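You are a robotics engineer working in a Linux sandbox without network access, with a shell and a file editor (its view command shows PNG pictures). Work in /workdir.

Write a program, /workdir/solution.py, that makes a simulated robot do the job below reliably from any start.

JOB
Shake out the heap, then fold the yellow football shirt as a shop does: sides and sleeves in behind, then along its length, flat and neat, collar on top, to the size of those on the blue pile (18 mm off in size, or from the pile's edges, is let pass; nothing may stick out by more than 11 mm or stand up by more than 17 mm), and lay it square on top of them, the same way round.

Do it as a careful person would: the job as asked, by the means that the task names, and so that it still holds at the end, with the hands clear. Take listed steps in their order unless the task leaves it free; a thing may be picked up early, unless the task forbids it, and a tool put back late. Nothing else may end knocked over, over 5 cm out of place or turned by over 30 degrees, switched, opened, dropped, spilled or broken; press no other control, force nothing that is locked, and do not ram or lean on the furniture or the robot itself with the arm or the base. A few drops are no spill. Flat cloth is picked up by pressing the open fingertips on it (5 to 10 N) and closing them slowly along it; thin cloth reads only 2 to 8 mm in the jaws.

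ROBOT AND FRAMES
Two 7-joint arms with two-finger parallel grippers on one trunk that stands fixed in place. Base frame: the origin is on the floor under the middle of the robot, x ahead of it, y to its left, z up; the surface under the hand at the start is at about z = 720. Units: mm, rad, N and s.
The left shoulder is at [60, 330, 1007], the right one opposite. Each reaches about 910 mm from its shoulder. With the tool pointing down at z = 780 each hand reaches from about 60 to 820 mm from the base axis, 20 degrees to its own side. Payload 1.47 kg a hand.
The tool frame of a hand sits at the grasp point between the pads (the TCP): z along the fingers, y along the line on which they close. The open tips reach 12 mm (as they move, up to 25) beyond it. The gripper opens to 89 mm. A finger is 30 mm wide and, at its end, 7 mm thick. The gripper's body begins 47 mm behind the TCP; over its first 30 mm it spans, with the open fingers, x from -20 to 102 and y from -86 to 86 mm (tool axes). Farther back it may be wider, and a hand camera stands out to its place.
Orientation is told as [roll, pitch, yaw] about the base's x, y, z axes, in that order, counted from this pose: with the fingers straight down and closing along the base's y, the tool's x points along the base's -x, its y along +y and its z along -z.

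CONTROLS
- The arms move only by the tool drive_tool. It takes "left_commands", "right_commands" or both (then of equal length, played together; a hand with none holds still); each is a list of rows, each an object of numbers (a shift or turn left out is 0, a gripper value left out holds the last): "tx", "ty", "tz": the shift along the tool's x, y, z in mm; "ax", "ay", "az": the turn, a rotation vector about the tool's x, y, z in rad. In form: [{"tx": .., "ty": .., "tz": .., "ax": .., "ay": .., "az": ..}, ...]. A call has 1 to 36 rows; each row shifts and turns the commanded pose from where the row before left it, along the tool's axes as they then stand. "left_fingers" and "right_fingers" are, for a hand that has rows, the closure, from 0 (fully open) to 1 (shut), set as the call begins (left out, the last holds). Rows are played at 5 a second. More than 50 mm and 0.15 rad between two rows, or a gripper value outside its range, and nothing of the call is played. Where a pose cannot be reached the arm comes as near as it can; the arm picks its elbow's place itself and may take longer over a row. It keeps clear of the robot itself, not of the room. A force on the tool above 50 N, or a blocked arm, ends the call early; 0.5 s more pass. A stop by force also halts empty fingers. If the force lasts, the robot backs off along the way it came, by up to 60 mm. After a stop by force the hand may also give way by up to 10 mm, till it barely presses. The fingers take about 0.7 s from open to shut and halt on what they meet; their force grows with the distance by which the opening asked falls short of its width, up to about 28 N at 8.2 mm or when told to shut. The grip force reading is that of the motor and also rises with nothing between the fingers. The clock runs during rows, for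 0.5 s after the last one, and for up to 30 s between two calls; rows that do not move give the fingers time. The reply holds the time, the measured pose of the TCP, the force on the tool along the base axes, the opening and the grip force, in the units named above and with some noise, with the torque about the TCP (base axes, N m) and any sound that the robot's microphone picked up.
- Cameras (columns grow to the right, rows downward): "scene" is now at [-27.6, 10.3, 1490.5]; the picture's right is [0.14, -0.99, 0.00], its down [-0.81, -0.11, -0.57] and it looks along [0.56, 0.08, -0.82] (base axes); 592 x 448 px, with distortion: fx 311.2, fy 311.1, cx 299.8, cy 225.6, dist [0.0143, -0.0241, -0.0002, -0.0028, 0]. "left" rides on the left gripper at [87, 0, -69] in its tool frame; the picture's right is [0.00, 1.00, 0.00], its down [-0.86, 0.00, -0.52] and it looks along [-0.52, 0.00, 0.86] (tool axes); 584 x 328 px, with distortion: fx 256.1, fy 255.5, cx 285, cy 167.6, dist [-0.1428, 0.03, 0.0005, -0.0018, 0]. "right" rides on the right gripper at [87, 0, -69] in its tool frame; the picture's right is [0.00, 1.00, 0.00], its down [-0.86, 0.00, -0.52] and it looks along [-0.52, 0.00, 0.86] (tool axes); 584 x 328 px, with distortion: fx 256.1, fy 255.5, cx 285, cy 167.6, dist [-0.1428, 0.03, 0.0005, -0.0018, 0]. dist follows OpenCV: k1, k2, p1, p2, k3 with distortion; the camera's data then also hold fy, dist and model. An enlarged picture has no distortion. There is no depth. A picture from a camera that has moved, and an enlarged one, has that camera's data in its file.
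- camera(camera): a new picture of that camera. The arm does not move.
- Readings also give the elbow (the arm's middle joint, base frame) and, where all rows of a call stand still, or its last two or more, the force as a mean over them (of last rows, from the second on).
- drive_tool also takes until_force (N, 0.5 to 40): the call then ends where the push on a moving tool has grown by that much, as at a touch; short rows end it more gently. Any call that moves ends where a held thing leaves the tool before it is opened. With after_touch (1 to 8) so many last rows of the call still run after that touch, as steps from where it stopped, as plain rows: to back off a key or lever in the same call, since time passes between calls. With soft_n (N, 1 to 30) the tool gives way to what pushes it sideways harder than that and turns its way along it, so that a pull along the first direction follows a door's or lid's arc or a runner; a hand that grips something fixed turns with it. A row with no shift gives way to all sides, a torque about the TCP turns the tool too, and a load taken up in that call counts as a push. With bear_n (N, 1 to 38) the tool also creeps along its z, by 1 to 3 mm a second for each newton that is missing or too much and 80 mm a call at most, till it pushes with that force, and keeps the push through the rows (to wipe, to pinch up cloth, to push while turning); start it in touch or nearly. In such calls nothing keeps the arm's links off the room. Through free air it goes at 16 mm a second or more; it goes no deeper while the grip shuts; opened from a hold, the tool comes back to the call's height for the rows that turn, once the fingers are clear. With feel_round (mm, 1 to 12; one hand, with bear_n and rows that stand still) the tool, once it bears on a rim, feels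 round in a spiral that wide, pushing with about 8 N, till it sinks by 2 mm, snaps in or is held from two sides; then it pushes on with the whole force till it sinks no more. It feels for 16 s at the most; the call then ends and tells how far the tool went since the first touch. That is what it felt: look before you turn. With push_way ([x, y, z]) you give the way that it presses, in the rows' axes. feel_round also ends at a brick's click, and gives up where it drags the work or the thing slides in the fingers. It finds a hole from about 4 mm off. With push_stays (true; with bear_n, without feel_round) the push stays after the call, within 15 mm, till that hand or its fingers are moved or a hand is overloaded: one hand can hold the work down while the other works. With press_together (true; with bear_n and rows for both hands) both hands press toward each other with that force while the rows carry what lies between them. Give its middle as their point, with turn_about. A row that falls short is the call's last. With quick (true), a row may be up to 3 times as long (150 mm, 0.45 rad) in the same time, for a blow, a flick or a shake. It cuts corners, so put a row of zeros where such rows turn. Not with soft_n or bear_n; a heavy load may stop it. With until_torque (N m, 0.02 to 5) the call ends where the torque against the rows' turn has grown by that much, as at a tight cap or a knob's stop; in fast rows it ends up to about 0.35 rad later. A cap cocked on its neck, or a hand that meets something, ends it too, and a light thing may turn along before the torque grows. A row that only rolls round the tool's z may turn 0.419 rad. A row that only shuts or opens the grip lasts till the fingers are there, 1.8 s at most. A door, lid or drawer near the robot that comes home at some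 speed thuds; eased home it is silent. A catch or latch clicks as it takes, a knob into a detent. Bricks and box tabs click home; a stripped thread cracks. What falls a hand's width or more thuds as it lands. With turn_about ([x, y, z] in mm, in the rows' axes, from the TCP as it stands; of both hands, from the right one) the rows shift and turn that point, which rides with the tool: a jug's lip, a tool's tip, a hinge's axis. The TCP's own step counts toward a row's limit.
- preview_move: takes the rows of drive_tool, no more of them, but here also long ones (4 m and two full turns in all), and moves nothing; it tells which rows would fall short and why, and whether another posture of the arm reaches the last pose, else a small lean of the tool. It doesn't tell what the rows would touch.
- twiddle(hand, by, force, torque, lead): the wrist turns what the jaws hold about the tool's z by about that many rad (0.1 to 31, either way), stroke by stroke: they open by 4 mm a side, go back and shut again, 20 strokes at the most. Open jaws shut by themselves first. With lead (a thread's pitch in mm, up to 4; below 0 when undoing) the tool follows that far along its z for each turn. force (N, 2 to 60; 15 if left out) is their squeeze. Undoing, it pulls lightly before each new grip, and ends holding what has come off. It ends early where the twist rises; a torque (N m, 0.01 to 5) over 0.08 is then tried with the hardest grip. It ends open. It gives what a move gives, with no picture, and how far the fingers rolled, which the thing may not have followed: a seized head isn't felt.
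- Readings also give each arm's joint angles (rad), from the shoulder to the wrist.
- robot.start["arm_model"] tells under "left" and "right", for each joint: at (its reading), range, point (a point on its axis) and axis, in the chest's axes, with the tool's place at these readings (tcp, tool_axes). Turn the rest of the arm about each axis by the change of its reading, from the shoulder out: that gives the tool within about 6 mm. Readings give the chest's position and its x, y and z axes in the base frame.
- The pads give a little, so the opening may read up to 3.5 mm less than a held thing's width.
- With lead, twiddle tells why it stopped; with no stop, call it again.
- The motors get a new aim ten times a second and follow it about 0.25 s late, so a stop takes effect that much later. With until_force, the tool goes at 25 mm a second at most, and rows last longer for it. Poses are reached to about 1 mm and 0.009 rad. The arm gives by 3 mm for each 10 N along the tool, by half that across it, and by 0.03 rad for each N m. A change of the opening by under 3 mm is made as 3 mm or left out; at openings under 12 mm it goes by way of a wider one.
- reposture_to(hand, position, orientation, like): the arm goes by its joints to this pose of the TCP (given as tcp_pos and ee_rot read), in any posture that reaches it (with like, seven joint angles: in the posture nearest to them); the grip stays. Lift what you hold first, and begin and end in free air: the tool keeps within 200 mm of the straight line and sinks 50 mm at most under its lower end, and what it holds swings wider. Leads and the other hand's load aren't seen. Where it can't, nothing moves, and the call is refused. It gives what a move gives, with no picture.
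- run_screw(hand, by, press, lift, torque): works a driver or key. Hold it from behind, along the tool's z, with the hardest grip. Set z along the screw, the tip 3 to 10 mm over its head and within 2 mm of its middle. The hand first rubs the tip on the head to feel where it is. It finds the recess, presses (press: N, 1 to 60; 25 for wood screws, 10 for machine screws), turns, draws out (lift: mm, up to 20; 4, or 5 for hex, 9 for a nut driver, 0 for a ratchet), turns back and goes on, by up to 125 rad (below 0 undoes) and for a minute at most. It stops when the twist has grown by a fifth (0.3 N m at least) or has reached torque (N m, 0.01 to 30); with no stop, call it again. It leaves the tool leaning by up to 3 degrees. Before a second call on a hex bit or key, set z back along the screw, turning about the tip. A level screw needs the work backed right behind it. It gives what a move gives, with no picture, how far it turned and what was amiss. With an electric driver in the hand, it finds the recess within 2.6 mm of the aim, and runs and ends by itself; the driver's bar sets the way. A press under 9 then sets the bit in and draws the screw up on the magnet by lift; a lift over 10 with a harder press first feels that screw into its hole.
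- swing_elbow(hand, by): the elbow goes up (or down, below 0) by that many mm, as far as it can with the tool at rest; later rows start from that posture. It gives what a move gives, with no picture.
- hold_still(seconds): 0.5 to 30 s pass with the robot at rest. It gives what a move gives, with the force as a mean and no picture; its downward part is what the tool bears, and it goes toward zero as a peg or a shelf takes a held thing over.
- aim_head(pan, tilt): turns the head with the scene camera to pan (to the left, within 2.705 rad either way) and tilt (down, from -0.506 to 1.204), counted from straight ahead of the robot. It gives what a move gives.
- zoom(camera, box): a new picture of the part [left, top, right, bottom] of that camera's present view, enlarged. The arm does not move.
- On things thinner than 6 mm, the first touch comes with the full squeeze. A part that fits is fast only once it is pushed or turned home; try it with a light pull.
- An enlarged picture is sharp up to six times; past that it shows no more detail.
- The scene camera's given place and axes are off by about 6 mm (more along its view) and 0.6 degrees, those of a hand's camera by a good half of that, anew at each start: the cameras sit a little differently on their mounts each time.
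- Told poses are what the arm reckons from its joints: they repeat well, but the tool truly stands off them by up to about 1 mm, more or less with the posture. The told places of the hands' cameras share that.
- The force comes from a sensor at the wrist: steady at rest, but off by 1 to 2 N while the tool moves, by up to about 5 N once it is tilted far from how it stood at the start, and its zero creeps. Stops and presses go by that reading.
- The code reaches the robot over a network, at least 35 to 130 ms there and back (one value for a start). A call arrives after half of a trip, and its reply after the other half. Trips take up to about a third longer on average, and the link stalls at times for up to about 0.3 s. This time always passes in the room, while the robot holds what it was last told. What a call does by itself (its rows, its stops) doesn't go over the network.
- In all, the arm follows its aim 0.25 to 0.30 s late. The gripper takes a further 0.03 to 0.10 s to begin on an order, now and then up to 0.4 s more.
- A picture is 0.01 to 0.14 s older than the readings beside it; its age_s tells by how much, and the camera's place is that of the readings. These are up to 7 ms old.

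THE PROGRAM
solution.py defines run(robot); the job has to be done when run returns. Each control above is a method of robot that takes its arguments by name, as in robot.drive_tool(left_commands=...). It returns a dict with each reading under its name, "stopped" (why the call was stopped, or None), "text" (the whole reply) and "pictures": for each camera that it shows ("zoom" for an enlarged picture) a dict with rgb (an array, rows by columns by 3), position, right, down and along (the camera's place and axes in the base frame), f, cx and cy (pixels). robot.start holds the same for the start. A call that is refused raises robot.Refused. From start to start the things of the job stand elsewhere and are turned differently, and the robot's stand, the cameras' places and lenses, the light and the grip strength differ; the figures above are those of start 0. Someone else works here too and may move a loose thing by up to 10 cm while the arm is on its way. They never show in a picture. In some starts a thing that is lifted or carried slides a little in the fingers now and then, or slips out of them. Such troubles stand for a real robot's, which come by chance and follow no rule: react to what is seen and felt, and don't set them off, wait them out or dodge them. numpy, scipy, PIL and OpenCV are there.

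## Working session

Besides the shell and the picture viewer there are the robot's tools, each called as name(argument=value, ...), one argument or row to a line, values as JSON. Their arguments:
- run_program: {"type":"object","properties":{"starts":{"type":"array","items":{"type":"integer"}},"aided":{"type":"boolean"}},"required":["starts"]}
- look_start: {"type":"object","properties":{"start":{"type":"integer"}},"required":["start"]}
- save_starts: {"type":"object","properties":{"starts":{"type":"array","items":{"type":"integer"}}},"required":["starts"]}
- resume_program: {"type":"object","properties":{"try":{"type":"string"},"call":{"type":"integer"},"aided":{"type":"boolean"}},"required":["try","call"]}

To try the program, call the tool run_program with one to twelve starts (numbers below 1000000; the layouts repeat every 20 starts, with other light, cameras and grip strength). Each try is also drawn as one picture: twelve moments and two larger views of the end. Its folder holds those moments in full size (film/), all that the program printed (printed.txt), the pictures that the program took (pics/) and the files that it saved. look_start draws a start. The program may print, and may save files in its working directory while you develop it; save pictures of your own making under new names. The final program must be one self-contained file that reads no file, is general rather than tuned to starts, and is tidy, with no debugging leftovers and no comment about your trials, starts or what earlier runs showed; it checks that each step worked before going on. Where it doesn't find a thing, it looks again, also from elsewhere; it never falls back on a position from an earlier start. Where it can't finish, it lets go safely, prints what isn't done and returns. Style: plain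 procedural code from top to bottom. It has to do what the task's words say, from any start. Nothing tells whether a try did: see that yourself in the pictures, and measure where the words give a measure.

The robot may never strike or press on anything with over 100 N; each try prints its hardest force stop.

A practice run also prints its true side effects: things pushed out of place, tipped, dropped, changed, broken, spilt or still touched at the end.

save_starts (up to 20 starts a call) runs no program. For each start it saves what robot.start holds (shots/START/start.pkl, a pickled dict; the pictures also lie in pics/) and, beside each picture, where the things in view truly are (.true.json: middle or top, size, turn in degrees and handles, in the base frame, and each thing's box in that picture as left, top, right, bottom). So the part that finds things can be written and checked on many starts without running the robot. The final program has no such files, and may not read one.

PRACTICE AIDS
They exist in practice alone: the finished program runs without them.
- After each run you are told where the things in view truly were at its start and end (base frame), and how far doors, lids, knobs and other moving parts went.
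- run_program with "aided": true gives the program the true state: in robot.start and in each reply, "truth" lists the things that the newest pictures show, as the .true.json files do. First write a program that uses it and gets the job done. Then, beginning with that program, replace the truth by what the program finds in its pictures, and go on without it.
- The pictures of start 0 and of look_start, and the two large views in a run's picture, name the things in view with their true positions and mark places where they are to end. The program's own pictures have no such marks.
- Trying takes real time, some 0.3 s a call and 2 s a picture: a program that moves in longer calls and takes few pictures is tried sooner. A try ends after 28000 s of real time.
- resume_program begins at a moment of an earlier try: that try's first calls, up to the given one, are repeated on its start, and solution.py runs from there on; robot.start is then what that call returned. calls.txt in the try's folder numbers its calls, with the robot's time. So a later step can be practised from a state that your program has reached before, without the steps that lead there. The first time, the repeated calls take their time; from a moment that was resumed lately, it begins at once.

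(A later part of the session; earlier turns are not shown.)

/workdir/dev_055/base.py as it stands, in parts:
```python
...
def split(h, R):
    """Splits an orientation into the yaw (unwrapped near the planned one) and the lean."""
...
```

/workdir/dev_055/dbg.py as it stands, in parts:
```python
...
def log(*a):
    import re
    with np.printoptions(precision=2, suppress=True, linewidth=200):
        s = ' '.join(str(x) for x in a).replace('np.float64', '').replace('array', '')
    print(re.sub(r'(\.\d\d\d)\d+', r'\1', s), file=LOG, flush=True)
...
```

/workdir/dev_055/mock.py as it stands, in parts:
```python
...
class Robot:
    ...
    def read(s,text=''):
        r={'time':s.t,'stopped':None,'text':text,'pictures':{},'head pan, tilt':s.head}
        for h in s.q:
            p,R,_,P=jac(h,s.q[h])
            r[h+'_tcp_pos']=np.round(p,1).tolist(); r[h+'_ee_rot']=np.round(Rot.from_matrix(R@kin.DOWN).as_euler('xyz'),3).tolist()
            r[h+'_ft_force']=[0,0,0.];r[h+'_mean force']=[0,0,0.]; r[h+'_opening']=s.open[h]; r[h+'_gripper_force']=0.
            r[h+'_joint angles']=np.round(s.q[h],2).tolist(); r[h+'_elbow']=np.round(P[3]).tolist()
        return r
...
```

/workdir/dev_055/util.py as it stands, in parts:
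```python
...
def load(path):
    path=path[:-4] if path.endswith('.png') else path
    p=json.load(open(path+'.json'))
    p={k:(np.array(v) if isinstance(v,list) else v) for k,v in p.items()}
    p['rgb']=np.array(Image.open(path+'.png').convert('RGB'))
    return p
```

View /tmp/s.png

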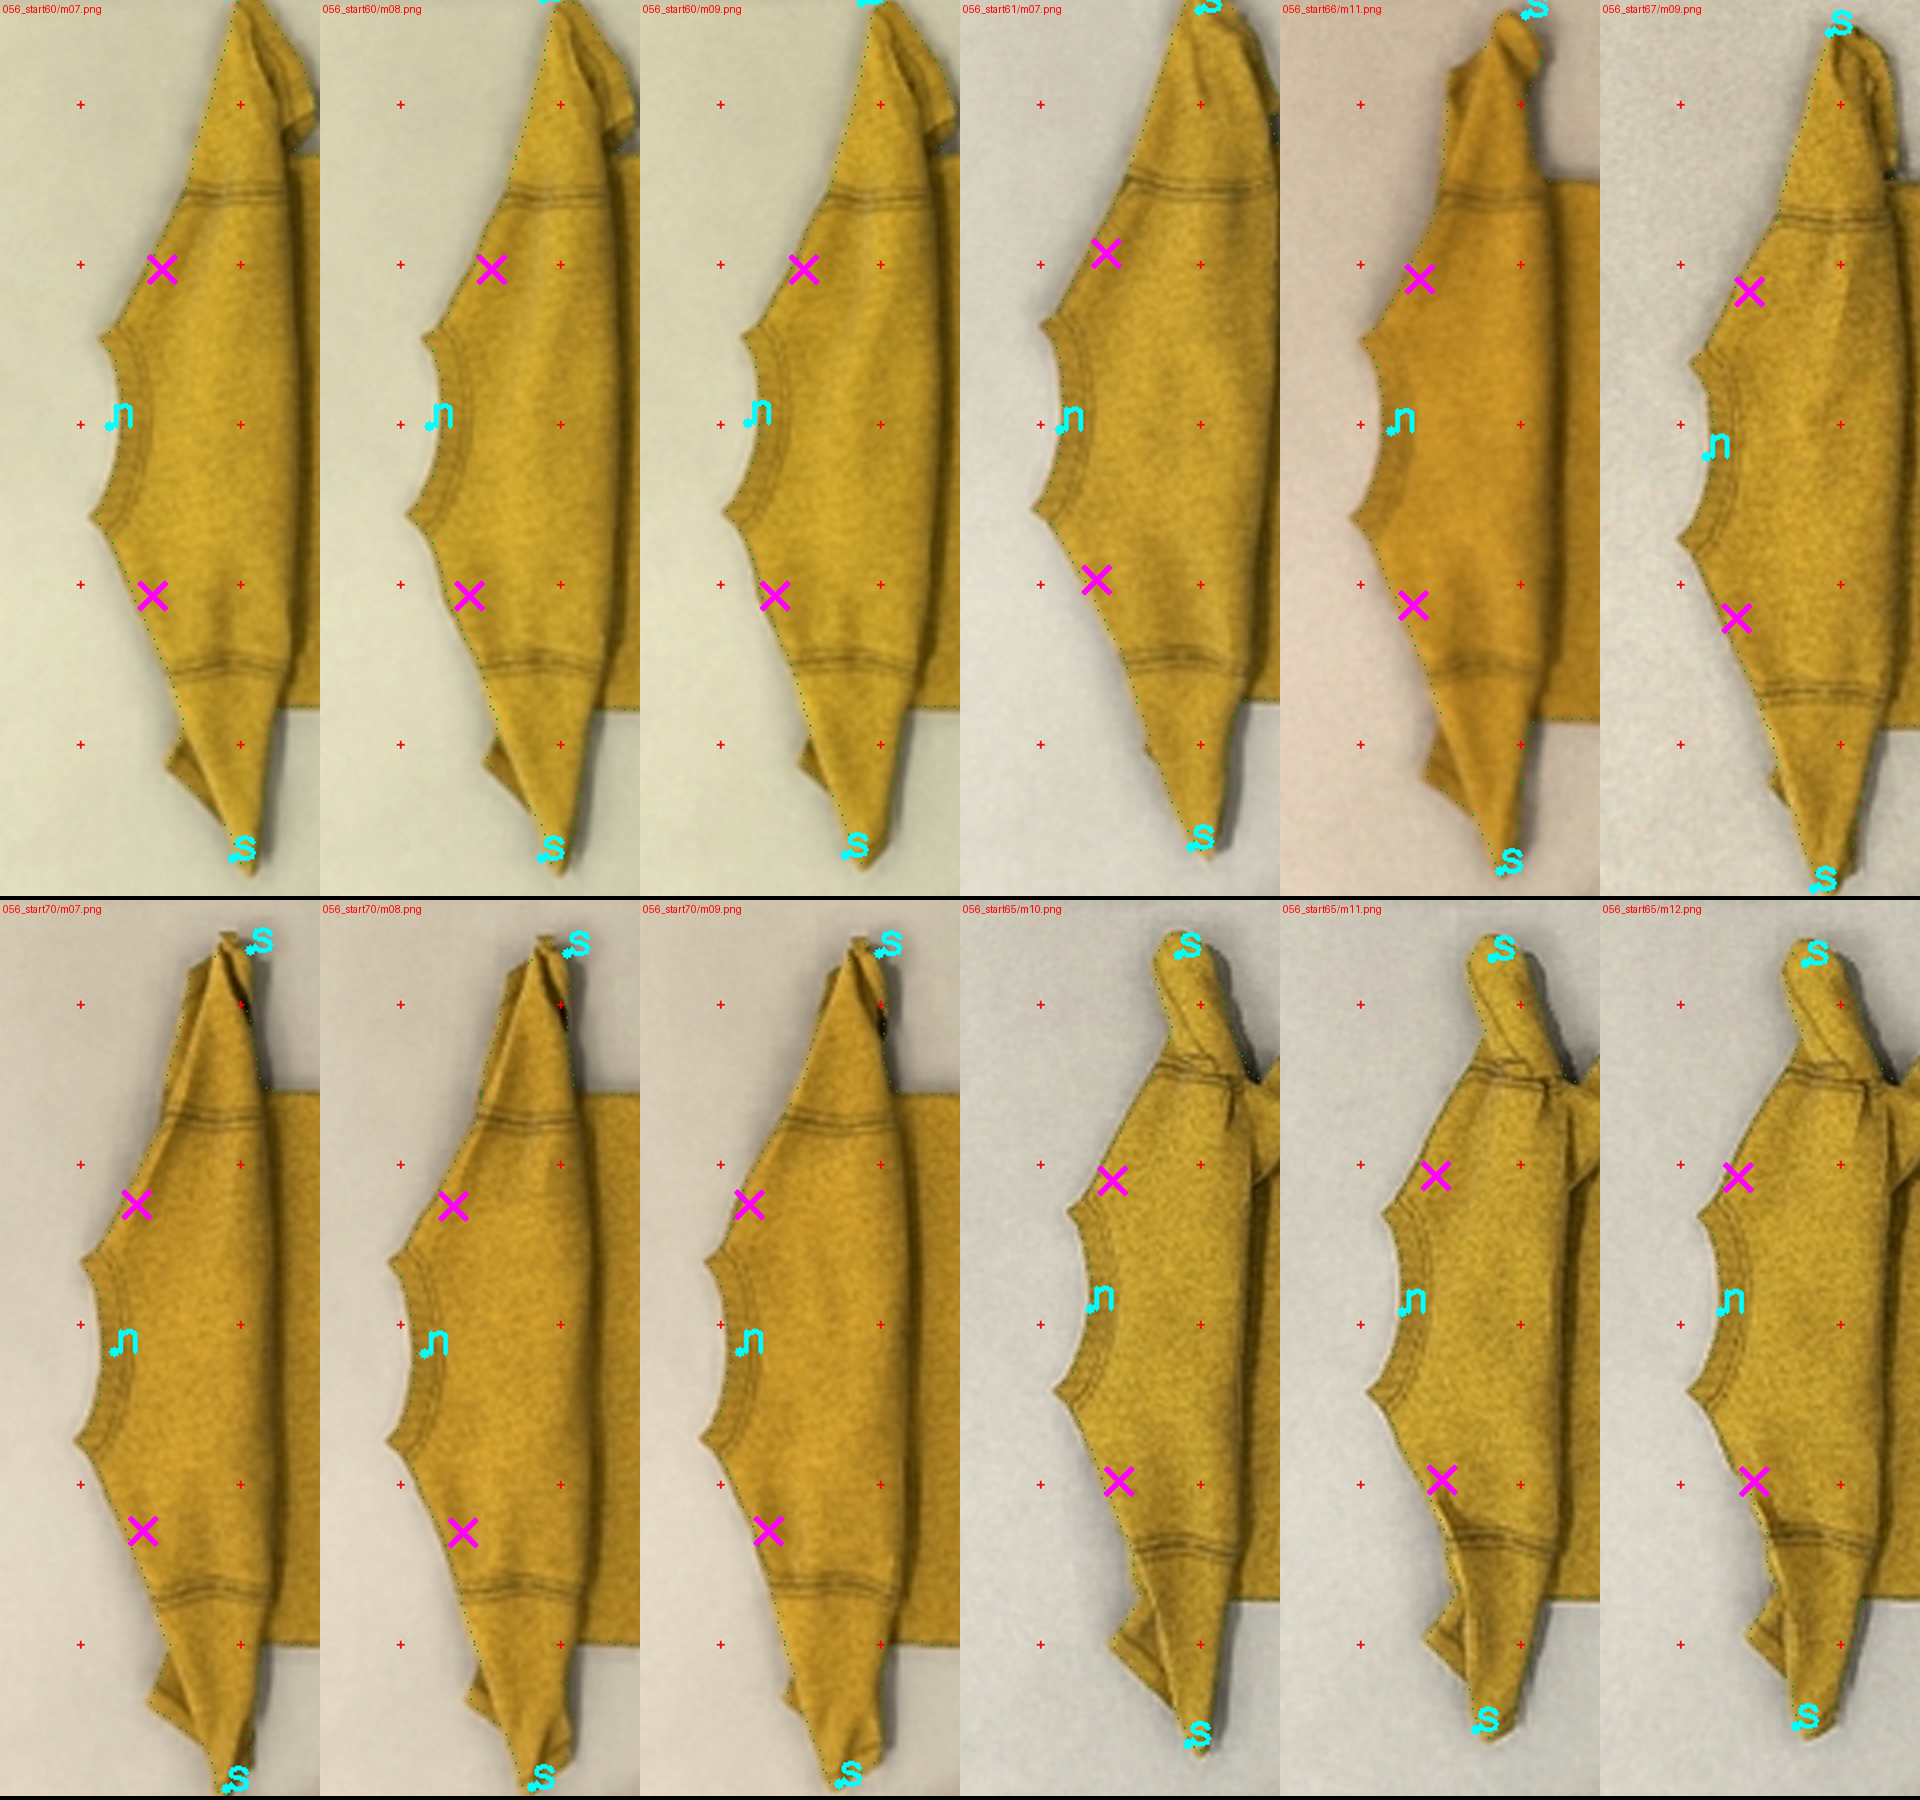

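```bash
cd /workdir/dev; cat > pulls2.py <<'E'
import re,glob,sys,numpy as np
from scipy.spatial.transform import Rotation as Rot
DOWN=np.diag([-1.,1,-1])
num=lambda s: list(map(float,re.findall(r'-?\d+\.?\d*(?:e-?\d+)?',s)))
for a in sys.argv[1:]:
  for f in sorted(glob.glob('/workdir/runs/'+a+'*/log.txt')):
    L=open(f).read().split('\n')
    for i,l in enumerate(L):
        if l.startswith('crosswise'):
            j=next((k for k in range(i+1,min(i+30,len(L))) if L[k].startswith(('shut','look'))),None)
            if j is None or not L[j].startswith('shut') or "'left_fingers': 0.7" not in L[i+1]: continue
            top=re.search(r'\[ *(-?[\d.]+) +([\d.]+) *\] misfit ([\d.]+)',l).groups()[1]
            out=f.split('/')[-2]+' top '+top[:3]
            for k in (2,1):
                n=num(L[j-k]); R=Rot.from_euler('xyz',n[3:6]).as_matrix()@DOWN
                m=num(L[j-k-3]); R0=Rot.from_euler('xyz',m[3:6]).as_matrix()@DOWN
                y=R0[:,1]*np.sign(R0[1,1]); y1=R[:,1]*np.sign(R[1,1])
                p=np.array(n[:3])+26*R[:,2]; p0=np.array(m[:3])+26*R0[:,2]
                out+=' | o %.1f x %.0f z %.1f->%.1f dy %.1f tilt %.3f->%.3f lean %.2f F %s'%(n[9],p[0],p0[2],p[2],p[1]-p0[1],-y[2],-y1[2],np.arccos(-R[2,2]),m[6:9])
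            print(out)
E
python3 pulls2.py 045 046 056
```

```text
046_start21 top 345 | o 2.0 x 584 z 721.4->721.1 dy -0.8 tilt 0.004->0.007 lean 0.04 F [-1.0, 0.4, 4.5] | o 0.0 x 411 z 722.6->721.2 dy 0.1 tilt -0.004->-0.007 lean 0.06 F [-1.0, -0.8, 5.2]
046_start21 top 347 | o 0.0 x 583 z 721.8->720.8 dy 0.8 tilt 0.003->0.000 lean 0.04 F [-1.4, 0.0, 6.0] | o 6.0 x 413 z 722.2->722.0 dy 0.2 tilt 0.002->-0.002 lean 0.07 F [-0.7, -0.9, 5.3]
046_start21 top 350 | o 2.3 x 586 z 721.5->721.3 dy -0.4 tilt 0.003->0.005 lean 0.04 F [-1.5, 0.2, 4.7] | o 0.0 x 414 z 722.1->721.1 dy -0.4 tilt -0.002->-0.003 lean 0.06 F [-0.6, 0.2, 3.4]
046_start21 top 337 | o 2.0 x 566 z 722.1->721.1 dy 0.2 tilt 0.023->0.023 lean 0.04 F [-1.0, 0.3, 4.8] | o 6.8 x 393 z 721.8->721.9 dy 0.6 tilt 0.021->0.023 lean 0.08 F [-0.4, 0.1, 3.2]
046_start23 top 304 | o 6.5 x 566 z 724.8->724.9 dy -1.3 tilt 0.079->0.075 lean 0.08 F [-0.6, 0.1, 3.8] | o 2.3 x 387 z 721.7->721.2 dy 0.0 tilt 0.084->0.080 lean 0.11 F [-0.6, -0.3, 3.5]
046_start24 top 334 | o 0.0 x 584 z 723.1->720.8 dy -0.0 tilt 0.036->0.037 lean 0.05 F [-1.1, 0.4, 5.1] | o 7.2 x 410 z 722.5->722.1 dy 1.0 tilt 0.028->0.023 lean 0.07 F [-0.5, -0.1, 4.2]
046_start24 top 340 | o 0.0 x 584 z 722.4->720.4 dy 0.6 tilt 0.015->0.012 lean 0.03 F [-1.2, 0.5, 4.3] | o 3.0 x 407 z 722.0->721.0 dy 0.3 tilt 0.016->0.010 lean 0.06 F [-0.4, -0.7, 5.0]
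046_start24 top 339 | o 2.7 x 582 z 720.9->721.0 dy -0.9 tilt 0.023->0.019 lean 0.05 F [-0.8, 0.7, 4.6] | o 3.4 x 411 z 721.2->720.8 dy 0.5 tilt 0.019->0.016 lean 0.06 F [0.1, 0.1, 1.8]
046_start28 top 275 | o 6.8 x 583 z 724.2->723.6 dy -1.2 tilt 0.077->0.077 lean 0.08 F [-0.8, -0.2, 3.2] | o 3.6 x 407 z 721.9->721.7 dy 0.2 tilt 0.087->0.080 lean 0.11 F [-1.1, -0.6, 3.5]
046_start28 top 324 | o 2.5 x 591 z 722.5->721.6 dy -1.1 tilt 0.068->0.070 lean 0.08 F [-0.9, 0.0, 4.6] | o 3.2 x 420 z 721.7->721.6 dy 0.5 tilt 0.067->0.071 lean 0.13 F [-0.7, 0.2, 4.2]
046_start28 top 346 | o 4.7 x 578 z 721.7->721.3 dy -1.0 tilt 0.002->0.000 lean 0.03 F [0.3, -0.6, 3.0] | o 3.2 x 403 z 722.0->721.9 dy 0.8 tilt 0.000->0.002 lean 0.08 F [-0.9, -0.8, 6.1]
046_start28 top 339 | o 0.0 x 582 z 722.5->720.8 dy -0.2 tilt 0.019->0.021 lean 0.04 F [-1.1, -0.6, 3.5] | o 3.6 x 410 z 722.0->721.8 dy 0.3 tilt 0.019->0.016 lean 0.09 F [-0.6, 0.2, 3.3]
046_start31 top 339 | o 0.0 x 579 z 722.7->721.9 dy -0.8 tilt 0.014->0.016 lean 0.03 F [-1.0, 0.2, 5.2] | o 6.6 x 401 z 721.7->721.8 dy 0.4 tilt 0.019->0.016 lean 0.08 F [-0.7, -0.9, 4.0]
046_start31 top 335 | o 0.0 x 578 z 722.8->722.0 dy -1.0 tilt 0.026->0.026 lean 0.04 F [0.9, 0.1, 4.3] | o 4.5 x 404 z 721.2->721.7 dy 0.8 tilt 0.037->0.031 lean 0.08 F [-0.2, -1.1, 3.6]
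046_start31 top 336 | o 0.0 x 577 z 722.4->721.1 dy -1.0 tilt 0.021->0.026 lean 0.04 F [0.5, 0.1, 1.8] | o 6.3 x 402 z 721.3->721.4 dy -0.4 tilt 0.033->0.028 lean 0.08 F [-0.4, -0.1, 3.0]
046_start31 top 347 | o 0.0 x 574 z 722.7->721.0 dy -0.4 tilt 0.004->0.003 lean 0.03 F [-0.1, 0.1, 3.9] | o 3.1 x 397 z 721.8->722.0 dy 0.8 tilt -0.000->-0.005 lean 0.09 F [-0.4, -0.3, 5.0]
046_start31 top 350 | o 0.0 x 574 z 722.3->721.1 dy -0.9 tilt -0.003->0.004 lean 0.03 F [0.4, -0.2, 3.0] | o 4.5 x 400 z 721.8->721.9 dy 0.5 tilt 0.002->-0.003 lean 0.09 F [-0.6, -1.3, 5.9]
046_start31 top 354 | o 0.0 x 571 z 722.0->721.2 dy -1.2 tilt -0.002->-0.002 lean 0.03 F [-0.1, -0.1, 4.1] | o 2.1 x 398 z 721.9->721.2 dy 0.2 tilt 0.002->-0.002 lean 0.08 F [-0.8, -0.8, 5.0]
046_start31 top 341 | o 2.4 x 583 z 722.0->721.5 dy -1.6 tilt 0.007->0.014 lean 0.04 F [0.6, 0.1, 3.3] | o 5.9 x 409 z 721.4->721.9 dy -0.1 tilt 0.016->0.010 lean 0.09 F [-1.3, -0.7, 6.0]
046_start32 top 300 | o 2.0 x 572 z 724.9->723.9 dy -1.0 tilt 0.080->0.082 lean 0.09 F [-0.6, 0.0, 2.9] | o 7.6 x 397 z 724.1->724.9 dy -0.3 tilt 0.085->0.084 lean 0.12 F [-1.5, -0.7, 5.4]
046_start34 top 338 | o 1.9 x 579 z 721.6->721.1 dy -0.3 tilt 0.017->0.014 lean 0.04 F [-0.3, 0.3, 2.2] | o 4.1 x 403 z 723.2->723.3 dy 0.5 tilt 0.023->0.017 lean 0.08 F [-0.3, -0.8, 5.5]
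046_start34 top 341 | o 3.1 x 558 z 722.0->721.3 dy -0.7 tilt 0.016->0.018 lean 0.04 F [-1.0, 0.7, 3.3] | o 5.5 x 387 z 724.0->723.8 dy -0.5 tilt 0.009->0.007 lean 0.09 F [-0.9, -0.7, 6.2]
046_start36 top 301 | o 2.5 x 577 z 724.6->724.5 dy -1.3 tilt 0.073->0.077 lean 0.09 F [0.5, -0.3, 3.3] | o 3.2 x 403 z 722.8->721.9 dy 0.3 tilt 0.084->0.077 lean 0.11 F [-1.7, -0.6, 4.8]
046_start36 top 306 | o 2.2 x 567 z 723.4->723.5 dy -1.2 tilt 0.078->0.073 lean 0.08 F [-0.6, 0.7, 5.1] | o 4.0 x 393 z 722.0->721.9 dy 0.4 tilt 0.080->0.082 lean 0.11 F [-1.4, -1.3, 2.9]
046_start42 top 302 | o 3.2 x 570 z 724.1->724.6 dy -0.8 tilt 0.082->0.085 lean 0.09 F [-1.4, 0.7, 5.4] | o 2.8 x 398 z 724.4->724.8 dy 1.1 tilt 0.082->0.074 lean 0.11 F [-0.7, -0.5, 4.0]
046_start42 top 326 | o 6.0 x 581 z 722.1->721.8 dy -1.3 tilt 0.066->0.065 lean 0.08 F [-0.7, 0.1, 3.4] | o 4.4 x 411 z 720.8->721.1 dy 0.8 tilt 0.061->0.061 lean 0.09 F [-0.6, -0.8, 2.9]
046_start45 top 353 | o 2.6 x 580 z 721.7->721.4 dy -0.2 tilt 0.004->-0.004 lean 0.03 F [-0.4, 0.3, 3.7] | o 5.3 x 402 z 721.5->721.2 dy 0.8 tilt -0.005->-0.009 lean 0.08 F [0.2, -0.3, 4.1]
046_start55 top 353 | o 1.4 x 585 z 721.8->721.2 dy 0.9 tilt 0.006->-0.005 lean 0.03 F [0.6, -0.3, 2.9] | o 0.0 x 412 z 721.5->721.0 dy 0.3 tilt -0.005->-0.005 lean 0.06 F [-0.5, -1.0, 3.5]
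046_start55 top 355 | o 2.5 x 585 z 721.8->721.5 dy 0.2 tilt -0.003->-0.001 lean 0.03 F [-0.1, -0.1, 4.2] | o 4.7 x 409 z 721.6->721.5 dy 0.1 tilt 0.000->-0.004 lean 0.06 F [-0.8, -1.2, 4.9]
046_start55 top 330 | o 2.2 x 578 z 723.2->722.2 dy -0.0 tilt 0.051->0.045 lean 0.06 F [-0.7, 0.4, 6.0] | o 3.6 x 405 z 722.0->721.5 dy 0.9 tilt 0.047->0.044 lean 0.09 F [-0.7, -0.4, 2.8]
046_start57 top 346 | o 2.0 x 567 z 721.7->720.9 dy -0.2 tilt -0.002->-0.004 lean 0.03 F [-0.8, 0.0, 2.6] | o 6.0 x 393 z 722.1->721.9 dy 0.8 tilt -0.002->-0.004 lean 0.08 F [-0.2, -0.6, 4.1]
046_start57 top 330 | o 1.6 x 574 z 722.5->720.8 dy 0.3 tilt 0.054->0.051 lean 0.06 F [-0.4, -0.2, 1.8] | o 2.8 x 397 z 722.9->721.7 dy -0.1 tilt 0.049->0.045 lean 0.09 F [-0.8, -0.6, 4.0]
056_start60 top 343 | o 0.0 x 599 z 723.2->721.0 dy -0.0 tilt 0.079->0.079 lean 0.08 F [-0.8, 0.3, 2.7] | o 4.3 x 395 z 722.2->721.6 dy -0.2 tilt 0.080->0.082 lean 0.09 F [-0.9, -0.6, 5.9]
056_start60 top 343 | o 0.0 x 598 z 723.0->721.1 dy 0.4 tilt 0.081->0.077 lean 0.08 F [-0.8, 0.9, 4.1] | o 4.3 x 393 z 722.1->721.7 dy 0.4 tilt 0.074->0.073 lean 0.08 F [0.0, 0.0, 1.6]
056_start60 top 344 | o 2.0 x 598 z 722.7->721.2 dy 0.1 tilt 0.080->0.077 lean 0.08 F [-0.8, 0.5, 3.6] | o 4.0 x 393 z 721.2->721.1 dy 0.5 tilt 0.075->0.081 lean 0.09 F [-0.8, 0.0, 4.8]
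056_start61 top 340 | o 2.7 x 607 z 721.7->720.9 dy -0.8 tilt 0.081->0.087 lean 0.09 F [-1.2, -0.1, 5.3] | o 6.5 x 404 z 721.7->721.4 dy -0.1 tilt 0.075->0.079 lean 0.09 F [0.0, 0.0, 3.3]
056_start63 top 322 | o 0.0 x 584 z 726.5->724.5 dy -0.9 tilt 0.077->0.078 lean 0.08 F [0.2, -0.1, 3.0] | o 6.8 x 401 z 721.2->721.2 dy 0.6 tilt 0.075->0.073 lean 0.09 F [-0.6, -1.4, 3.0]
056_start63 top 323 | o 3.2 x 587 z 725.0->725.7 dy -1.8 tilt 0.079->0.080 lean 0.08 F [-0.4, 0.2, 3.4] | o 2.9 x 402 z 721.5->721.4 dy 0.3 tilt 0.077->0.073 lean 0.08 F [-1.1, -0.8, 4.1]
056_start63 top 336 | o 2.3 x 577 z 723.4->722.1 dy 0.1 tilt 0.082->0.080 lean 0.08 F [-0.4, 0.2, 3.1] | o 3.6 x 376 z 721.1->721.4 dy -0.2 tilt 0.077->0.076 lean 0.09 F [-0.8, -1.0, 4.7]
056_start63 top 336 | o 2.3 x 599 z 721.9->720.5 dy -0.7 tilt 0.078->0.082 lean 0.08 F [0.4, 0.0, 1.5] | o 3.2 x 398 z 721.4->721.2 dy -0.1 tilt 0.079->0.072 lean 0.09 F [-0.7, -0.4, 1.7]
056_start65 top 324 | o 0.0 x 591 z 721.2->719.7 dy 0.3 tilt 0.079->0.077 lean 0.08 F [-0.1, 0.1, 2.0] | o 2.1 x 404 z 723.5->723.8 dy 0.4 tilt 0.077->0.075 lean 0.09 F [-0.6, -0.6, 5.3]
056_start65 top 326 | o 0.0 x 592 z 721.4->719.9 dy -0.2 tilt 0.084->0.082 lean 0.08 F [-0.4, 0.3, 3.2] | o 3.2 x 402 z 723.6->724.2 dy 1.2 tilt 0.080->0.072 lean 0.08 F [-1.3, -0.2, 6.3]
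056_start65 top 326 | o 0.0 x 593 z 720.9->719.5 dy -0.4 tilt 0.084->0.084 lean 0.08 F [0.0, 0.1, 1.1] | o 2.1 x 400 z 723.4->722.1 dy 0.1 tilt 0.075->0.072 lean 0.08 F [-0.7, 0.0, 3.0]
056_start65 top 332 | o 2.5 x 588 z 721.6->720.0 dy -0.2 tilt 0.089->0.086 lean 0.09 F [-0.1, -0.1, 1.9] | o 4.4 x 393 z 721.4->721.5 dy 0.7 tilt 0.079->0.075 lean 0.09 F [-1.4, 0.1, 4.5]
056_start66 top 342 | o 2.4 x 590 z 721.8->721.1 dy -0.4 tilt 0.080->0.085 lean 0.09 F [0.1, 0.1, 1.6] | o 4.9 x 389 z 721.0->721.0 dy 0.4 tilt 0.080->0.077 lean 0.09 F [-0.7, -0.7, 3.0]
056_start67 top 345 | o 2.0 x 583 z 721.4->720.4 dy -0.3 tilt 0.077->0.077 lean 0.08 F [-0.1, 0.3, 3.0] | o 3.2 x 382 z 722.1->721.8 dy -0.6 tilt 0.075->0.073 lean 0.08 F [0.6, 0.3, 4.8]
056_start69 top 311 | o 0.0 x 567 z 724.3->723.8 dy -1.6 tilt 0.075->0.080 lean 0.09 F [-0.3, 0.3, 3.8] | o 6.0 x 394 z 721.7->721.4 dy -0.1 tilt 0.082->0.086 lean 0.12 F [-0.6, -1.2, 3.7]
056_start69 top 312 | o 0.8 x 566 z 723.8->723.8 dy -1.8 tilt 0.076->0.082 lean 0.09 F [-0.8, 0.2, 5.0] | o 4.3 x 391 z 722.2->722.2 dy 0.4 tilt 0.081->0.080 lean 0.11 F [-0.9, -0.5, 4.5]
056_start69 top 310 | o 1.9 x 568 z 722.9->721.8 dy -0.2 tilt 0.077->0.080 lean 0.08 F [-0.2, 0.0, 3.0] | o 3.6 x 391 z 721.9->721.5 dy 0.8 tilt 0.082->0.080 lean 0.11 F [0.4, -0.6, 1.6]
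056_start69 top 294 | o 0.0 x 580 z 724.3->723.2 dy -1.7 tilt 0.080->0.083 lean 0.09 F [-0.6, 0.4, 3.4] | o 3.1 x 406 z 721.4->721.4 dy 0.2 tilt 0.084->0.087 lean 0.12 F [-0.5, -0.1, 4.6]
056_start70 top 344 | o 0.0 x 576 z 720.9->720.5 dy -0.5 tilt 0.080->0.080 lean 0.08 F [-0.1, 0.4, 1.8] | o 4.1 x 369 z 720.6->720.9 dy -0.1 tilt 0.080->0.079 lean 0.08 F [-0.5, -0.7, 4.6]
056_start70 top 351 | o 0.0 x 572 z 721.6->720.4 dy 0.2 tilt 0.082->0.080 lean 0.08 F [-0.6, 0.5, 4.7] | o 6.4 x 371 z 721.2->721.0 dy 0.3 tilt 0.079->0.075 lean 0.08 F [0.5, -0.6, 3.7]
056_start70 top 353 | o 0.0 x 577 z 721.9->719.9 dy -0.2 tilt 0.080->0.080 lean 0.08 F [0.3, 0.5, 0.3] | o 2.3 x 372 z 720.8->720.9 dy 0.2 tilt 0.080->0.077 lean 0.08 F [-0.6, -0.1, 4.9]
056_start70 top 328 | o 0.0 x 576 z 722.7->721.3 dy -0.3 tilt 0.078->0.080 lean 0.08 F [0.0, 0.5, 2.0] | o 4.1 x 385 z 721.3->721.1 dy 0.3 tilt 0.077->0.080 lean 0.09 F [-0.2, -0.6, 4.0]
056_start70 top 334 | o 0.0 x 577 z 722.4->720.9 dy -0.7 tilt 0.084->0.086 lean 0.09 F [-0.7, 0.3, 3.8] | o 6.1 x 378 z 721.3->721.4 dy -0.3 tilt 0.078->0.075 lean 0.09 F [-0.6, -0.6, 4.5]
056_start70 top 336 | o 0.0 x 578 z 721.7->720.3 dy -0.1 tilt 0.082->0.082 lean 0.08 F [0.1, 0.3, 0.9] | o 3.2 x 378 z 721.3->721.3 dy -0.4 tilt 0.081->0.077 lean 0.09 F [-0.4, -0.6, 3.7]
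056_start70 top 332 | o 0.0 x 581 z 722.3->720.8 dy -0.3 tilt 0.079->0.079 lean 0.08 F [-0.1, 0.3, 1.9] | o 2.3 x 387 z 721.3->721.2 dy -0.4 tilt 0.077->0.075 lean 0.09 F [-0.7, -0.7, 3.5]
056_start70 top 337 | o 1.2 x 583 z 722.1->720.8 dy 0.1 tilt 0.084->0.084 lean 0.08 F [-1.2, 0.9, 5.5] | o 2.0 x 380 z 721.6->721.1 dy 0.3 tilt 0.080->0.077 lean 0.08 F [0.1, -0.1, 1.3]
056_start73 top 338 | o 0.0 x 589 z 722.5->721.0 dy -0.4 tilt 0.085->0.084 lean 0.08 F [-0.6, 0.5, 3.5] | o 2.7 x 387 z 723.7->722.9 dy 0.6 tilt 0.080->0.079 lean 0.09 F [-1.3, -0.2, 4.0]
056_start73 top 337 | o 2.1 x 589 z 722.0->721.3 dy -0.1 tilt 0.073->0.075 lean 0.08 F [-0.1, 0.7, 4.6] | o 2.7 x 392 z 723.5->722.8 dy 0.3 tilt 0.080->0.078 lean 0.09 F [-1.1, -0.5, 4.2]
056_start74 top 335 | o 2.0 x 577 z 722.6->721.2 dy 0.1 tilt 0.080->0.080 lean 0.08 F [-0.5, -0.3, 2.2] | o 6.0 x 376 z 721.2->721.0 dy 0.5 tilt 0.075->0.075 lean 0.08 F [-0.5, -0.1, 1.3]
056_start78 top 336 | o 0.0 x 604 z 722.9->721.1 dy -0.2 tilt 0.080->0.082 lean 0.08 F [-0.5, 0.7, 3.7] | o 6.0 x 405 z 723.5->723.9 dy -0.2 tilt 0.075->0.073 lean 0.08 F [-1.1, -0.5, 5.9]
056_start78 top 336 | o 1.6 x 605 z 722.5->721.1 dy 0.8 tilt 0.082->0.079 lean 0.08 F [-0.7, -0.1, 5.2] | o 3.2 x 406 z 723.9->723.4 dy 0.0 tilt 0.075->0.070 lean 0.07 F [-0.8, -0.3, 3.8]
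056_start79 top 331 | o 2.0 x 583 z 726.8->724.8 dy -1.1 tilt 0.087->0.089 lean 0.09 F [0.0, 0.4, 3.5] | o 2.0 x 389 z 724.1->721.8 dy -0.1 tilt 0.079->0.077 lean 0.09 F [-0.6, -0.3, 5.3]
```

```bash
cd /workdir/dev; cat > place.py <<'E'
import re,glob,sys,numpy as np,pickle
from scipy.spatial.transform import Rotation as Rot
DOWN=np.diag([-1.,1,-1])
num=lambda s: list(map(float,re.findall(r'-?\d+\.?\d*(?:e-?\d+)?',s)))
def loc(pose,P):
    P=np.asarray(P,float)[...,:2]-pose[0]; a=pose[1]; return np.stack([P@[a[1],-a[0]],P@a],-1)
def tip(l):
    n=num(l); R=Rot.from_euler('xyz',n[3:6]).as_matrix()@DOWN; return np.array(n[:3])+26*R[:,2], n[9], n[6:9]
np.set_printoptions(precision=0,suppress=True,linewidth=250)
for a in sys.argv[1:]:
  for f in sorted(glob.glob('/workdir/runs/'+a+'*/log.txt')):
    L=open(f).read().split('\n')
    I=[i for i,l in enumerate(L) if l.startswith('on pile')]
    if not I: continue
    e=I[0]; p=max(i for i in range(e) if L[i].startswith('packet')); q=max(i for i in range(e) if L[i].startswith('pile'))
    n=num(L[p]); pk=(np.array(n[:2]),np.array(n[2:4])/np.hypot(*n[2:4])); size=n[4:6]
    pile,blue,_,_=pickle.load(open(f.replace('log.txt','end.pkl'),'rb'))
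    T=lambda i: np.array(num(L[i])[:15]).reshape(5,3)
    t0=max(i for i in range(p) if L[i].strip().startswith('truth'))
    th=next(i for i in range(p,e) if L[i].strip().startswith('truth'))
    t1=max(i for i in range(e) if L[i].strip().startswith('truth'))
    sh=max(i for i in range(p,th) if L[i].startswith('shut'))
    hl=max(i for i in range(p,th) if L[i].startswith('        l '))
    (a1,o1,F1),(a2,o2,F2)=tip(L[hl]),tip(L[hl+1]); hm=((a1+a2)[:2]/2,pile[1])
    print(f.split('/')[-2],'size',np.array(size),'pile',pile[0],round(np.degrees(np.arctan2(pile[1][1],pile[1][0]))),'open',num(L[sh])[:2],o1,o2,'F',np.array(F1),np.array(F2), L[e][:42])
    f_=lambda X: 'hem %s %s neck %s'%(X[0],X[1],X[4])
    A=loc(pk,T(t0))*[-1,1]; print('    table',f_(A), 'z',T(t0)[[0,1,4],2])
    B=np.column_stack([loc(hm,T(th))[:,0],(a1[2]+a2[2])/2-T(th)[:,2],loc(hm,T(th))[:,1]]); print('    hang ',f_(B),'hands',loc(pile,hm[0]), 'gap',np.linalg.norm(a1-a2).round())
    C=loc(pile,T(t1)); print('    final',f_(C))
E
python3 place.py 056 046
```

```text
056_start60 size [212. 244.] pile [ 476. -220.] -26 open [8.5, 7.9] 7.9 6.5 F [-0. -2. -2.] [ 1.  1. -1.] on pile [  3.23  -4.21   9.56 -13.24] bulg
    table hem [-27. 130.] [ 41. 127.] neck [-15. 101.] z [722. 726. 722.]
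    hang  hem [-25. 216.  -9.] [ 55. 214.   3.] neck [-21. 207.  20.] hands [  0. 138.] gap 139.0
    final hem [-39. 123.] [ 60. 122.] neck [-20. 121.]
056_start61 size [211. 242.] pile [ 511. -222.] -2 open [8.8, 8.8] 7.5 8.2 F [ 0. -2. -0.] [-0.  1. -0.] on pile [ 14.76 -14.99  14.06 -11.7 ] bulg
    table hem [-28. 120.] [ 43. 108.] neck [ 15. 102.] z [722. 724. 722.]
    hang  hem [-37. 213.  -8.] [ 35. 205.  -4.] neck [ 14. 210.  19.] hands [  0. 136.] gap 140.0
    final hem [-44. 120.] [ 43. 114.] neck [ 18. 124.]
056_start63 size [225. 250.] pile [ 453. -280.] -30 open [8.8, 8.5] 8.1 7.5 F [ 0. -0.  0.] [-0.  1. -1.] on pile [ 7.47  5.63 -1.57  0.06] bulge [8
    table hem [-30. 122.] [ 39. 116.] neck [-13.  87.] z [722. 722. 722.]
    hang  hem [-29. 210.   7.] [ 52. 208.  -1.] neck [-17. 195.  20.] hands [ -2. 139.] gap 139.0
    final hem [-41. 117.] [ 56. 112.] neck [-19. 109.]
056_start65 size [211. 247.] pile [ 532. -377.] 2 open [8.0, 10.4] 6.8 9.7 F [ 1. -4. -1.] [-1.  5. -0.] on pile [16.58 -8.89 -2.87 12.69] bulge [2
    table hem [-24. 123.] [ 56. 110.] neck [ 6. 89.] z [722. 721. 722.]
    hang  hem [-31. 200. -25.] [ 45. 198. -15.] neck [ 15. 191.   1.] hands [ -0. 136.] gap 138.0
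    final hem [-30.  94.] [57. 83.] neck [ 25. 101.]
056_start66 size [203. 253.] pile [ 493. -327.] -18 open [10.1, 11.5] 8.8 10.1 F [-0. -1. -1.] [0. 2. 0.] on pile [-4.91 -7.22 -9.48  7.89] bulge [1
    table hem [-18. 123.] [ 24. 121.] neck [-5. 69.] z [722. 722. 722.]
    hang  hem [-22. 211.  -4.] [ 38. 207. -15.] neck [-15. 166.  -4.] hands [ -1. 138.] gap 139.0
    final hem [-31. 113.] [ 41. 107.] neck [-6. 81.]
056_start67 size [204. 251.] pile [ 483. -323.] -17 open [7.7, 8.0] 7.7 7.1 F [-0. -3. -0.] [1. 2. 1.] on pile [  9.84 -12.8    8.43 -14.81] bulg
    table hem [-25. 123.] [ 11. 121.] neck [12. 85.] z [722. 722. 722.]
    hang  hem [-34. 210. -10.] [ 36. 217.  -9.] neck [  9. 191.  11.] hands [  1. 138.] gap 140.0
    final hem [-34. 123.] [ 47. 122.] neck [ 19. 115.]
056_start70 size [205. 249.] pile [ 483. -307.] 7 open [14.5, 11.9] 11.3 9.9 F [ 1.  0. -1.] [ 0.  0. -0.] on pile [ -4.7   -2.06 -22.46  19.76] bulg
    table hem [-35. 122.] [ 37. 106.] neck [-1. 76.] z [731. 739. 722.]
    hang  hem [-42. 215. -19.] [ 70. 207. -13.] neck [  9. 181.   6.] hands [ -2. 138.] gap 138.0
    final hem [-65. 104.] [65. 93.] neck [-1. 80.]
056_start73 size [201. 237.] pile [ 557. -342.] -16 open [8.7, 8.7] 7.5 8.1 F [-0. -2. -1.] [-1.  2.  0.] on pile [ 4.32 -8.2   4.86 -4.66] bulge [1
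    table hem [-24. 120.] [ 16. 114.] neck [ 4. 98.] z [725. 722. 722.]
    hang  hem [-20. 202.  -7.] [ 47. 201.  -1.] neck [  4. 192.   1.] hands [ -1. 137.] gap 136.0
    final hem [-25. 109.] [ 44. 103.] neck [  8. 114.]
056_start74 size [215. 255.] pile [ 487. -279.] 27 open [8.8, 9.2] 8.4 8.4 F [ 0. -0. -1.] [-1. -1.  0.] on pile [ 4.75  9.22 -5.28  5.46] bulge [4
    table hem [-25.  98.] [ 43. 127.] neck [-13.  76.] z [722. 722. 722.]
    hang  hem [-40. 199. -18.] [ 56. 214.  -7.] neck [  3. 191.  16.] hands [ -0. 139.] gap 140.0
    final hem [-58.  99.] [ 64. 114.] neck [ 3. 97.]
056_start78 size [215. 241.] pile [ 451. -233.] -5 open [8.8, 8.4] 8.0 7.6 F [-0. -1. -1.] [ 0.  1. -0.] on pile [-1.78  2.37 -4.32  6.14] bulge [2
    table hem [-38. 122.] [ 34. 124.] neck [-8. 93.] z [722. 722. 722.]
    hang  hem [-32. 208. -16.] [ 28. 202. -11.] neck [ -9. 201.  14.] hands [ -0. 137.] gap 140.0
    final hem [-41. 100.] [31. 96.] neck [-10. 109.]
056_start79 size [222. 236.] pile [ 544. -311.] -6 open [8.8, 8.5] 7.2 7.6 F [ 0. -1. -1.] [-0. -0. -0.] on pile [-1.5   8.28  4.88 -2.96] bulge [2
    table hem [-38. 113.] [52. 98.] neck [-32. 101.] z [722. 731. 722.]
    hang  hem [-30. 206. -18.] [ 55. 188. -11.] neck [-17. 217.   8.] hands [ -0. 137.] gap 139.0
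    final hem [-44. 102.] [58. 73.] neck [-20. 130.]
046_start23 size [198. 239.] pile [ 461. -278.] -30 open [8.5, 8.5] 7.6 7.9 F [-1. -1. -1.] [-0.  0. -0.] on pile [-7.9  -1.2   3.52 -2.93] bulge [3
    table hem [-44. 115.] [35. 90.] neck [11. 87.] z [722. 744. 722.]
    hang  hem [-34. 202. -10.] [ 54. 217.  -5.] neck [ 10. 198.  21.] hands [  0. 138.] gap 140.0
    final hem [-41. 105.] [ 64. 121.] neck [  7. 114.]
046_start24 size [212. 247.] pile [ 463. -206.] 25 open [8.4, 8.4] 8.0 7.6 F [-0.  0. -0.] [ 0. -0. -0.] on pile [-0.87  8.43 11.39 -7.82] bulge [4
    table hem [-20. 127.] [ 57. 114.] neck [ -3. 102.] z [722. 725. 722.]
    hang  hem [-44. 218.  -7.] [ 75. 203.  -9.] neck [ -3. 213.  15.] hands [ -0. 136.] gap 137.0
    final hem [-58. 121.] [ 79. 103.] neck [ -6. 123.]
046_start34 size [202. 260.] pile [ 480. -284.] 27 open [8.4, 7.9] 7.7 7.7 F [-0. -0. -0.] [-0.  1.  0.] on pile [-0.17  8.78  0.54  3.22] bulge [7
    table hem [-37. 112.] [ 27. 130.] neck [14. 79.] z [722. 722. 722.]
    hang  hem [-75. 208. -15.] [ 45. 233.  -4.] neck [ 15. 198.  14.] hands [ -1. 139.] gap 143.0
    final hem [-87. 110.] [ 53. 129.] neck [ 15. 112.]
046_start55 size [203. 255.] pile [ 447. -218.] 0 open [9.7, 7.9] 7.6 7.2 F [ 0. -1. -1.] [0. 1. 0.] on pile [ 8.5 -3.5 -3.  -5. ] bulge [ 1. 1
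    table hem [-28. 116.] [ 46. 129.] neck [ 9. 83.] z [722. 722. 722.]
    hang  hem [-35. 213.  -7.] [ 76. 223. -16.] neck [  5. 196.  18.] hands [  0. 137.] gap 140.0
    final hem [-60. 115.] [ 84. 119.] neck [  1. 105.]
```

```bash
cd /workdir/dev; python3 sheet.py 6 320 300 $(ls ../runs/056_start{60,61,63,65,66,67,70,73,74,78,79,69}/c_hang.png); cat sheet.py
```

```text
import sys,glob
from PIL import Image, ImageDraw
def sheet(files,out,cols=3,w=592,h=448):
    rows=(len(files)+cols-1)//cols
    W=Image.new('RGB',(w*cols,h*rows))
    for i,f in enumerate(files):
        im=Image.open(f).convert('RGB'); k=min(w/im.width,h/im.height)
        im=im.resize((int(im.width*k),int(im.height*k)),Image.LANCZOS)
        ImageDraw.Draw(im).text((3,3),'/'.join(f.split('/')[-3:]).replace('pics/','').replace('runs/',''),fill=(255,0,0))
        W.paste(im,((i%cols)*w,(i//cols)*h))
    W.save(out)
if __name__=='__main__':
    cols=int(sys.argv[1]); w=int(sys.argv[2]); h=int(sys.argv[3])
    sheet(sys.argv[4:],'/tmp/s.png',cols,w,h)
```

View /tmp/s.png

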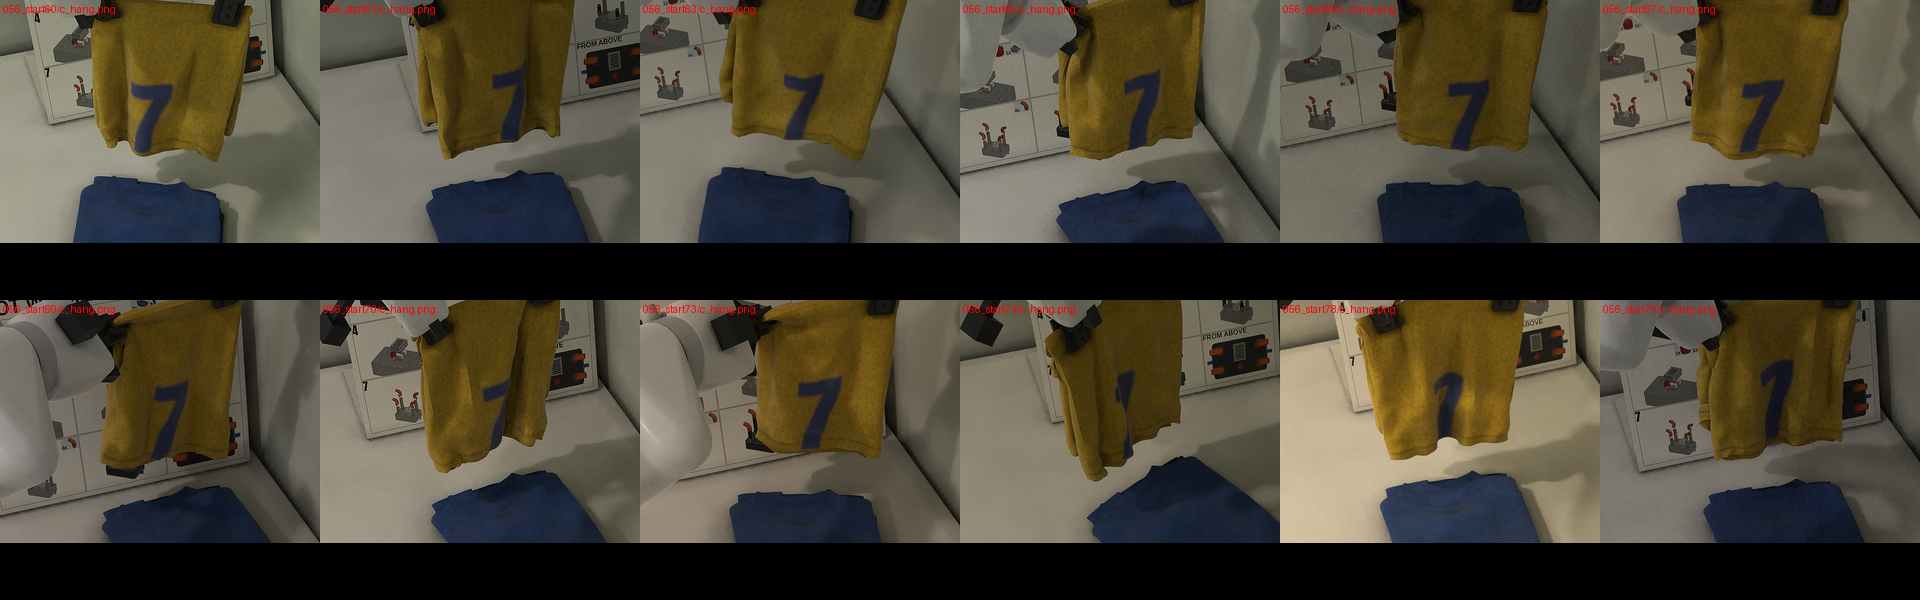

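```bash
cd /workdir/dev; cat > camerr.py <<'E'
import re,glob,sys,numpy as np
num=lambda s: list(map(float,re.findall(r'-?\d+\.?\d*(?:e-?\d+)?',s)))
np.set_printoptions(precision=1,suppress=True,linewidth=250)
for a in sys.argv[1:]:
  for f in sorted(glob.glob('/workdir/runs/'+a+'*/log.txt')):
    L=open(f).read().split('\n'); out=[]
    for i,l in enumerate(L):
        if l.startswith('crosswise'):
            t=max(k for k in range(i) if L[k].strip().startswith('truth')); T=np.array(num(L[t])[:15]).reshape(5,3)
            n=num(l); d=np.array(n[1:3])-(T[0,:2]+T[1,:2])/2
            if abs(np.linalg.norm(T[0]-T[1])-340)<15 and np.abs(d).max()<20: out.append(d)
    folds=[l for l in L if l.startswith(('fold ','packet'))]
    print(f.split('/')[-2], len(out), np.median(out,0) if out else '', [np.array(num(l)[-2:]) for l in folds if l.startswith('packet')], [np.ptp(np.array(num(L[i]+L[i+1])[:22]).reshape(2,11),axis=0)[[0,4,8,9]] for i,l in enumerate(L) if l.startswith('strip')])
E
python3 camerr.py 046 056
```

```text
046_start21 8 [-3.4 -4.8] [array([194.9, 254. ])] [array([179.2, 189.2, 187.2, 187.2])]
046_start23 3 [-6.5 -0.9] [array([197.7, 239.3])] [array([189. , 197.1, 193.1, 197.1])]
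046_start24 0  [array([212.4, 246.6])] [array([199.1, 213.1, 209.1, 207.1])]
046_start28 9 [ 1.6 -2.7] [] []
046_start31 10 [ 0.9 -8.5] [] [array([185., 189., 189., 187.])]
046_start32 3 [ 3.8 -5.6] [] []
046_start34 5 [-0.6 -7.8] [array([193., 245.]), array([201.5, 259.7])] [array([185., 185., 189., 189.]), array([193.8, 195.7, 195.8, 193.8])]
046_start36 5 [10.4  0.5] [] [array([171., 183., 181., 181.])]
046_start42 5 [ 3.7 -6.4] [array([189., 243.])] [array([177.1, 179.1, 179.1, 185.1])]
046_start45 3 [  1.9 -12.8] [array([192.8, 240.6])] [array([177.1, 187.1, 191.1, 191.1])]
046_start55 6 [ -7.7 -13.4] [array([202.6, 254.6])] [array([193.3, 199.3, 199.2, 199.3])]
046_start57 5 [  5.7 -10.3] [array([193.8, 235.6])] [array([185., 183., 185., 183.])]
056_start60 4 [ -3.4 -10. ] [array([211.6, 243.5])] [array([195.2, 203.2, 209.2, 211.2])]
056_start61 2 [ 9.  -9.1] [array([210.9, 241.8])] [array([183.4, 197.6, 205.7, 209.7])]
056_start63 7 [ 2.5 -1.9] [array([224.8, 250.5])] [array([187.1, 199.1, 211.1, 217.1])]
056_start65 6 [ 3.3 -5.5] [array([211., 247.])] [array([181., 197., 201., 211.])]
056_start66 3 [3.1 5. ] [array([203., 253.])] [array([179., 189., 199., 203.])]
056_start67 2 [ 6.9 -8.5] [array([203.9, 250.7])] [array([183.1, 193.1, 199.1, 201.1])]
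056_start69 7 [ 4.2 -1.7] [array([226.5, 256.1])] [array([187.5, 205.6, 201.6, 213.5])]
056_start70 12 [1.2 7.4] [array([205., 249.])] [array([187.1, 197.1, 199.1, 201.1])]
056_start73 3 [ 2.8 -1.9] [array([201., 237.])] [array([183., 189., 195., 199.])]
056_start74 2 [-10.9   1.4] [array([215.2, 255.1])] [array([189.2, 209.3, 205.2, 211.1])]
056_start78 5 [ -4.4 -13.1] [array([215., 241.])] [array([193.1, 209.1, 209. , 207.1])]
056_start79 3 [-5.9 -6.7] [array([222.5, 235.8])] [array([201.3, 213.3, 217.2, 219.4])]
```

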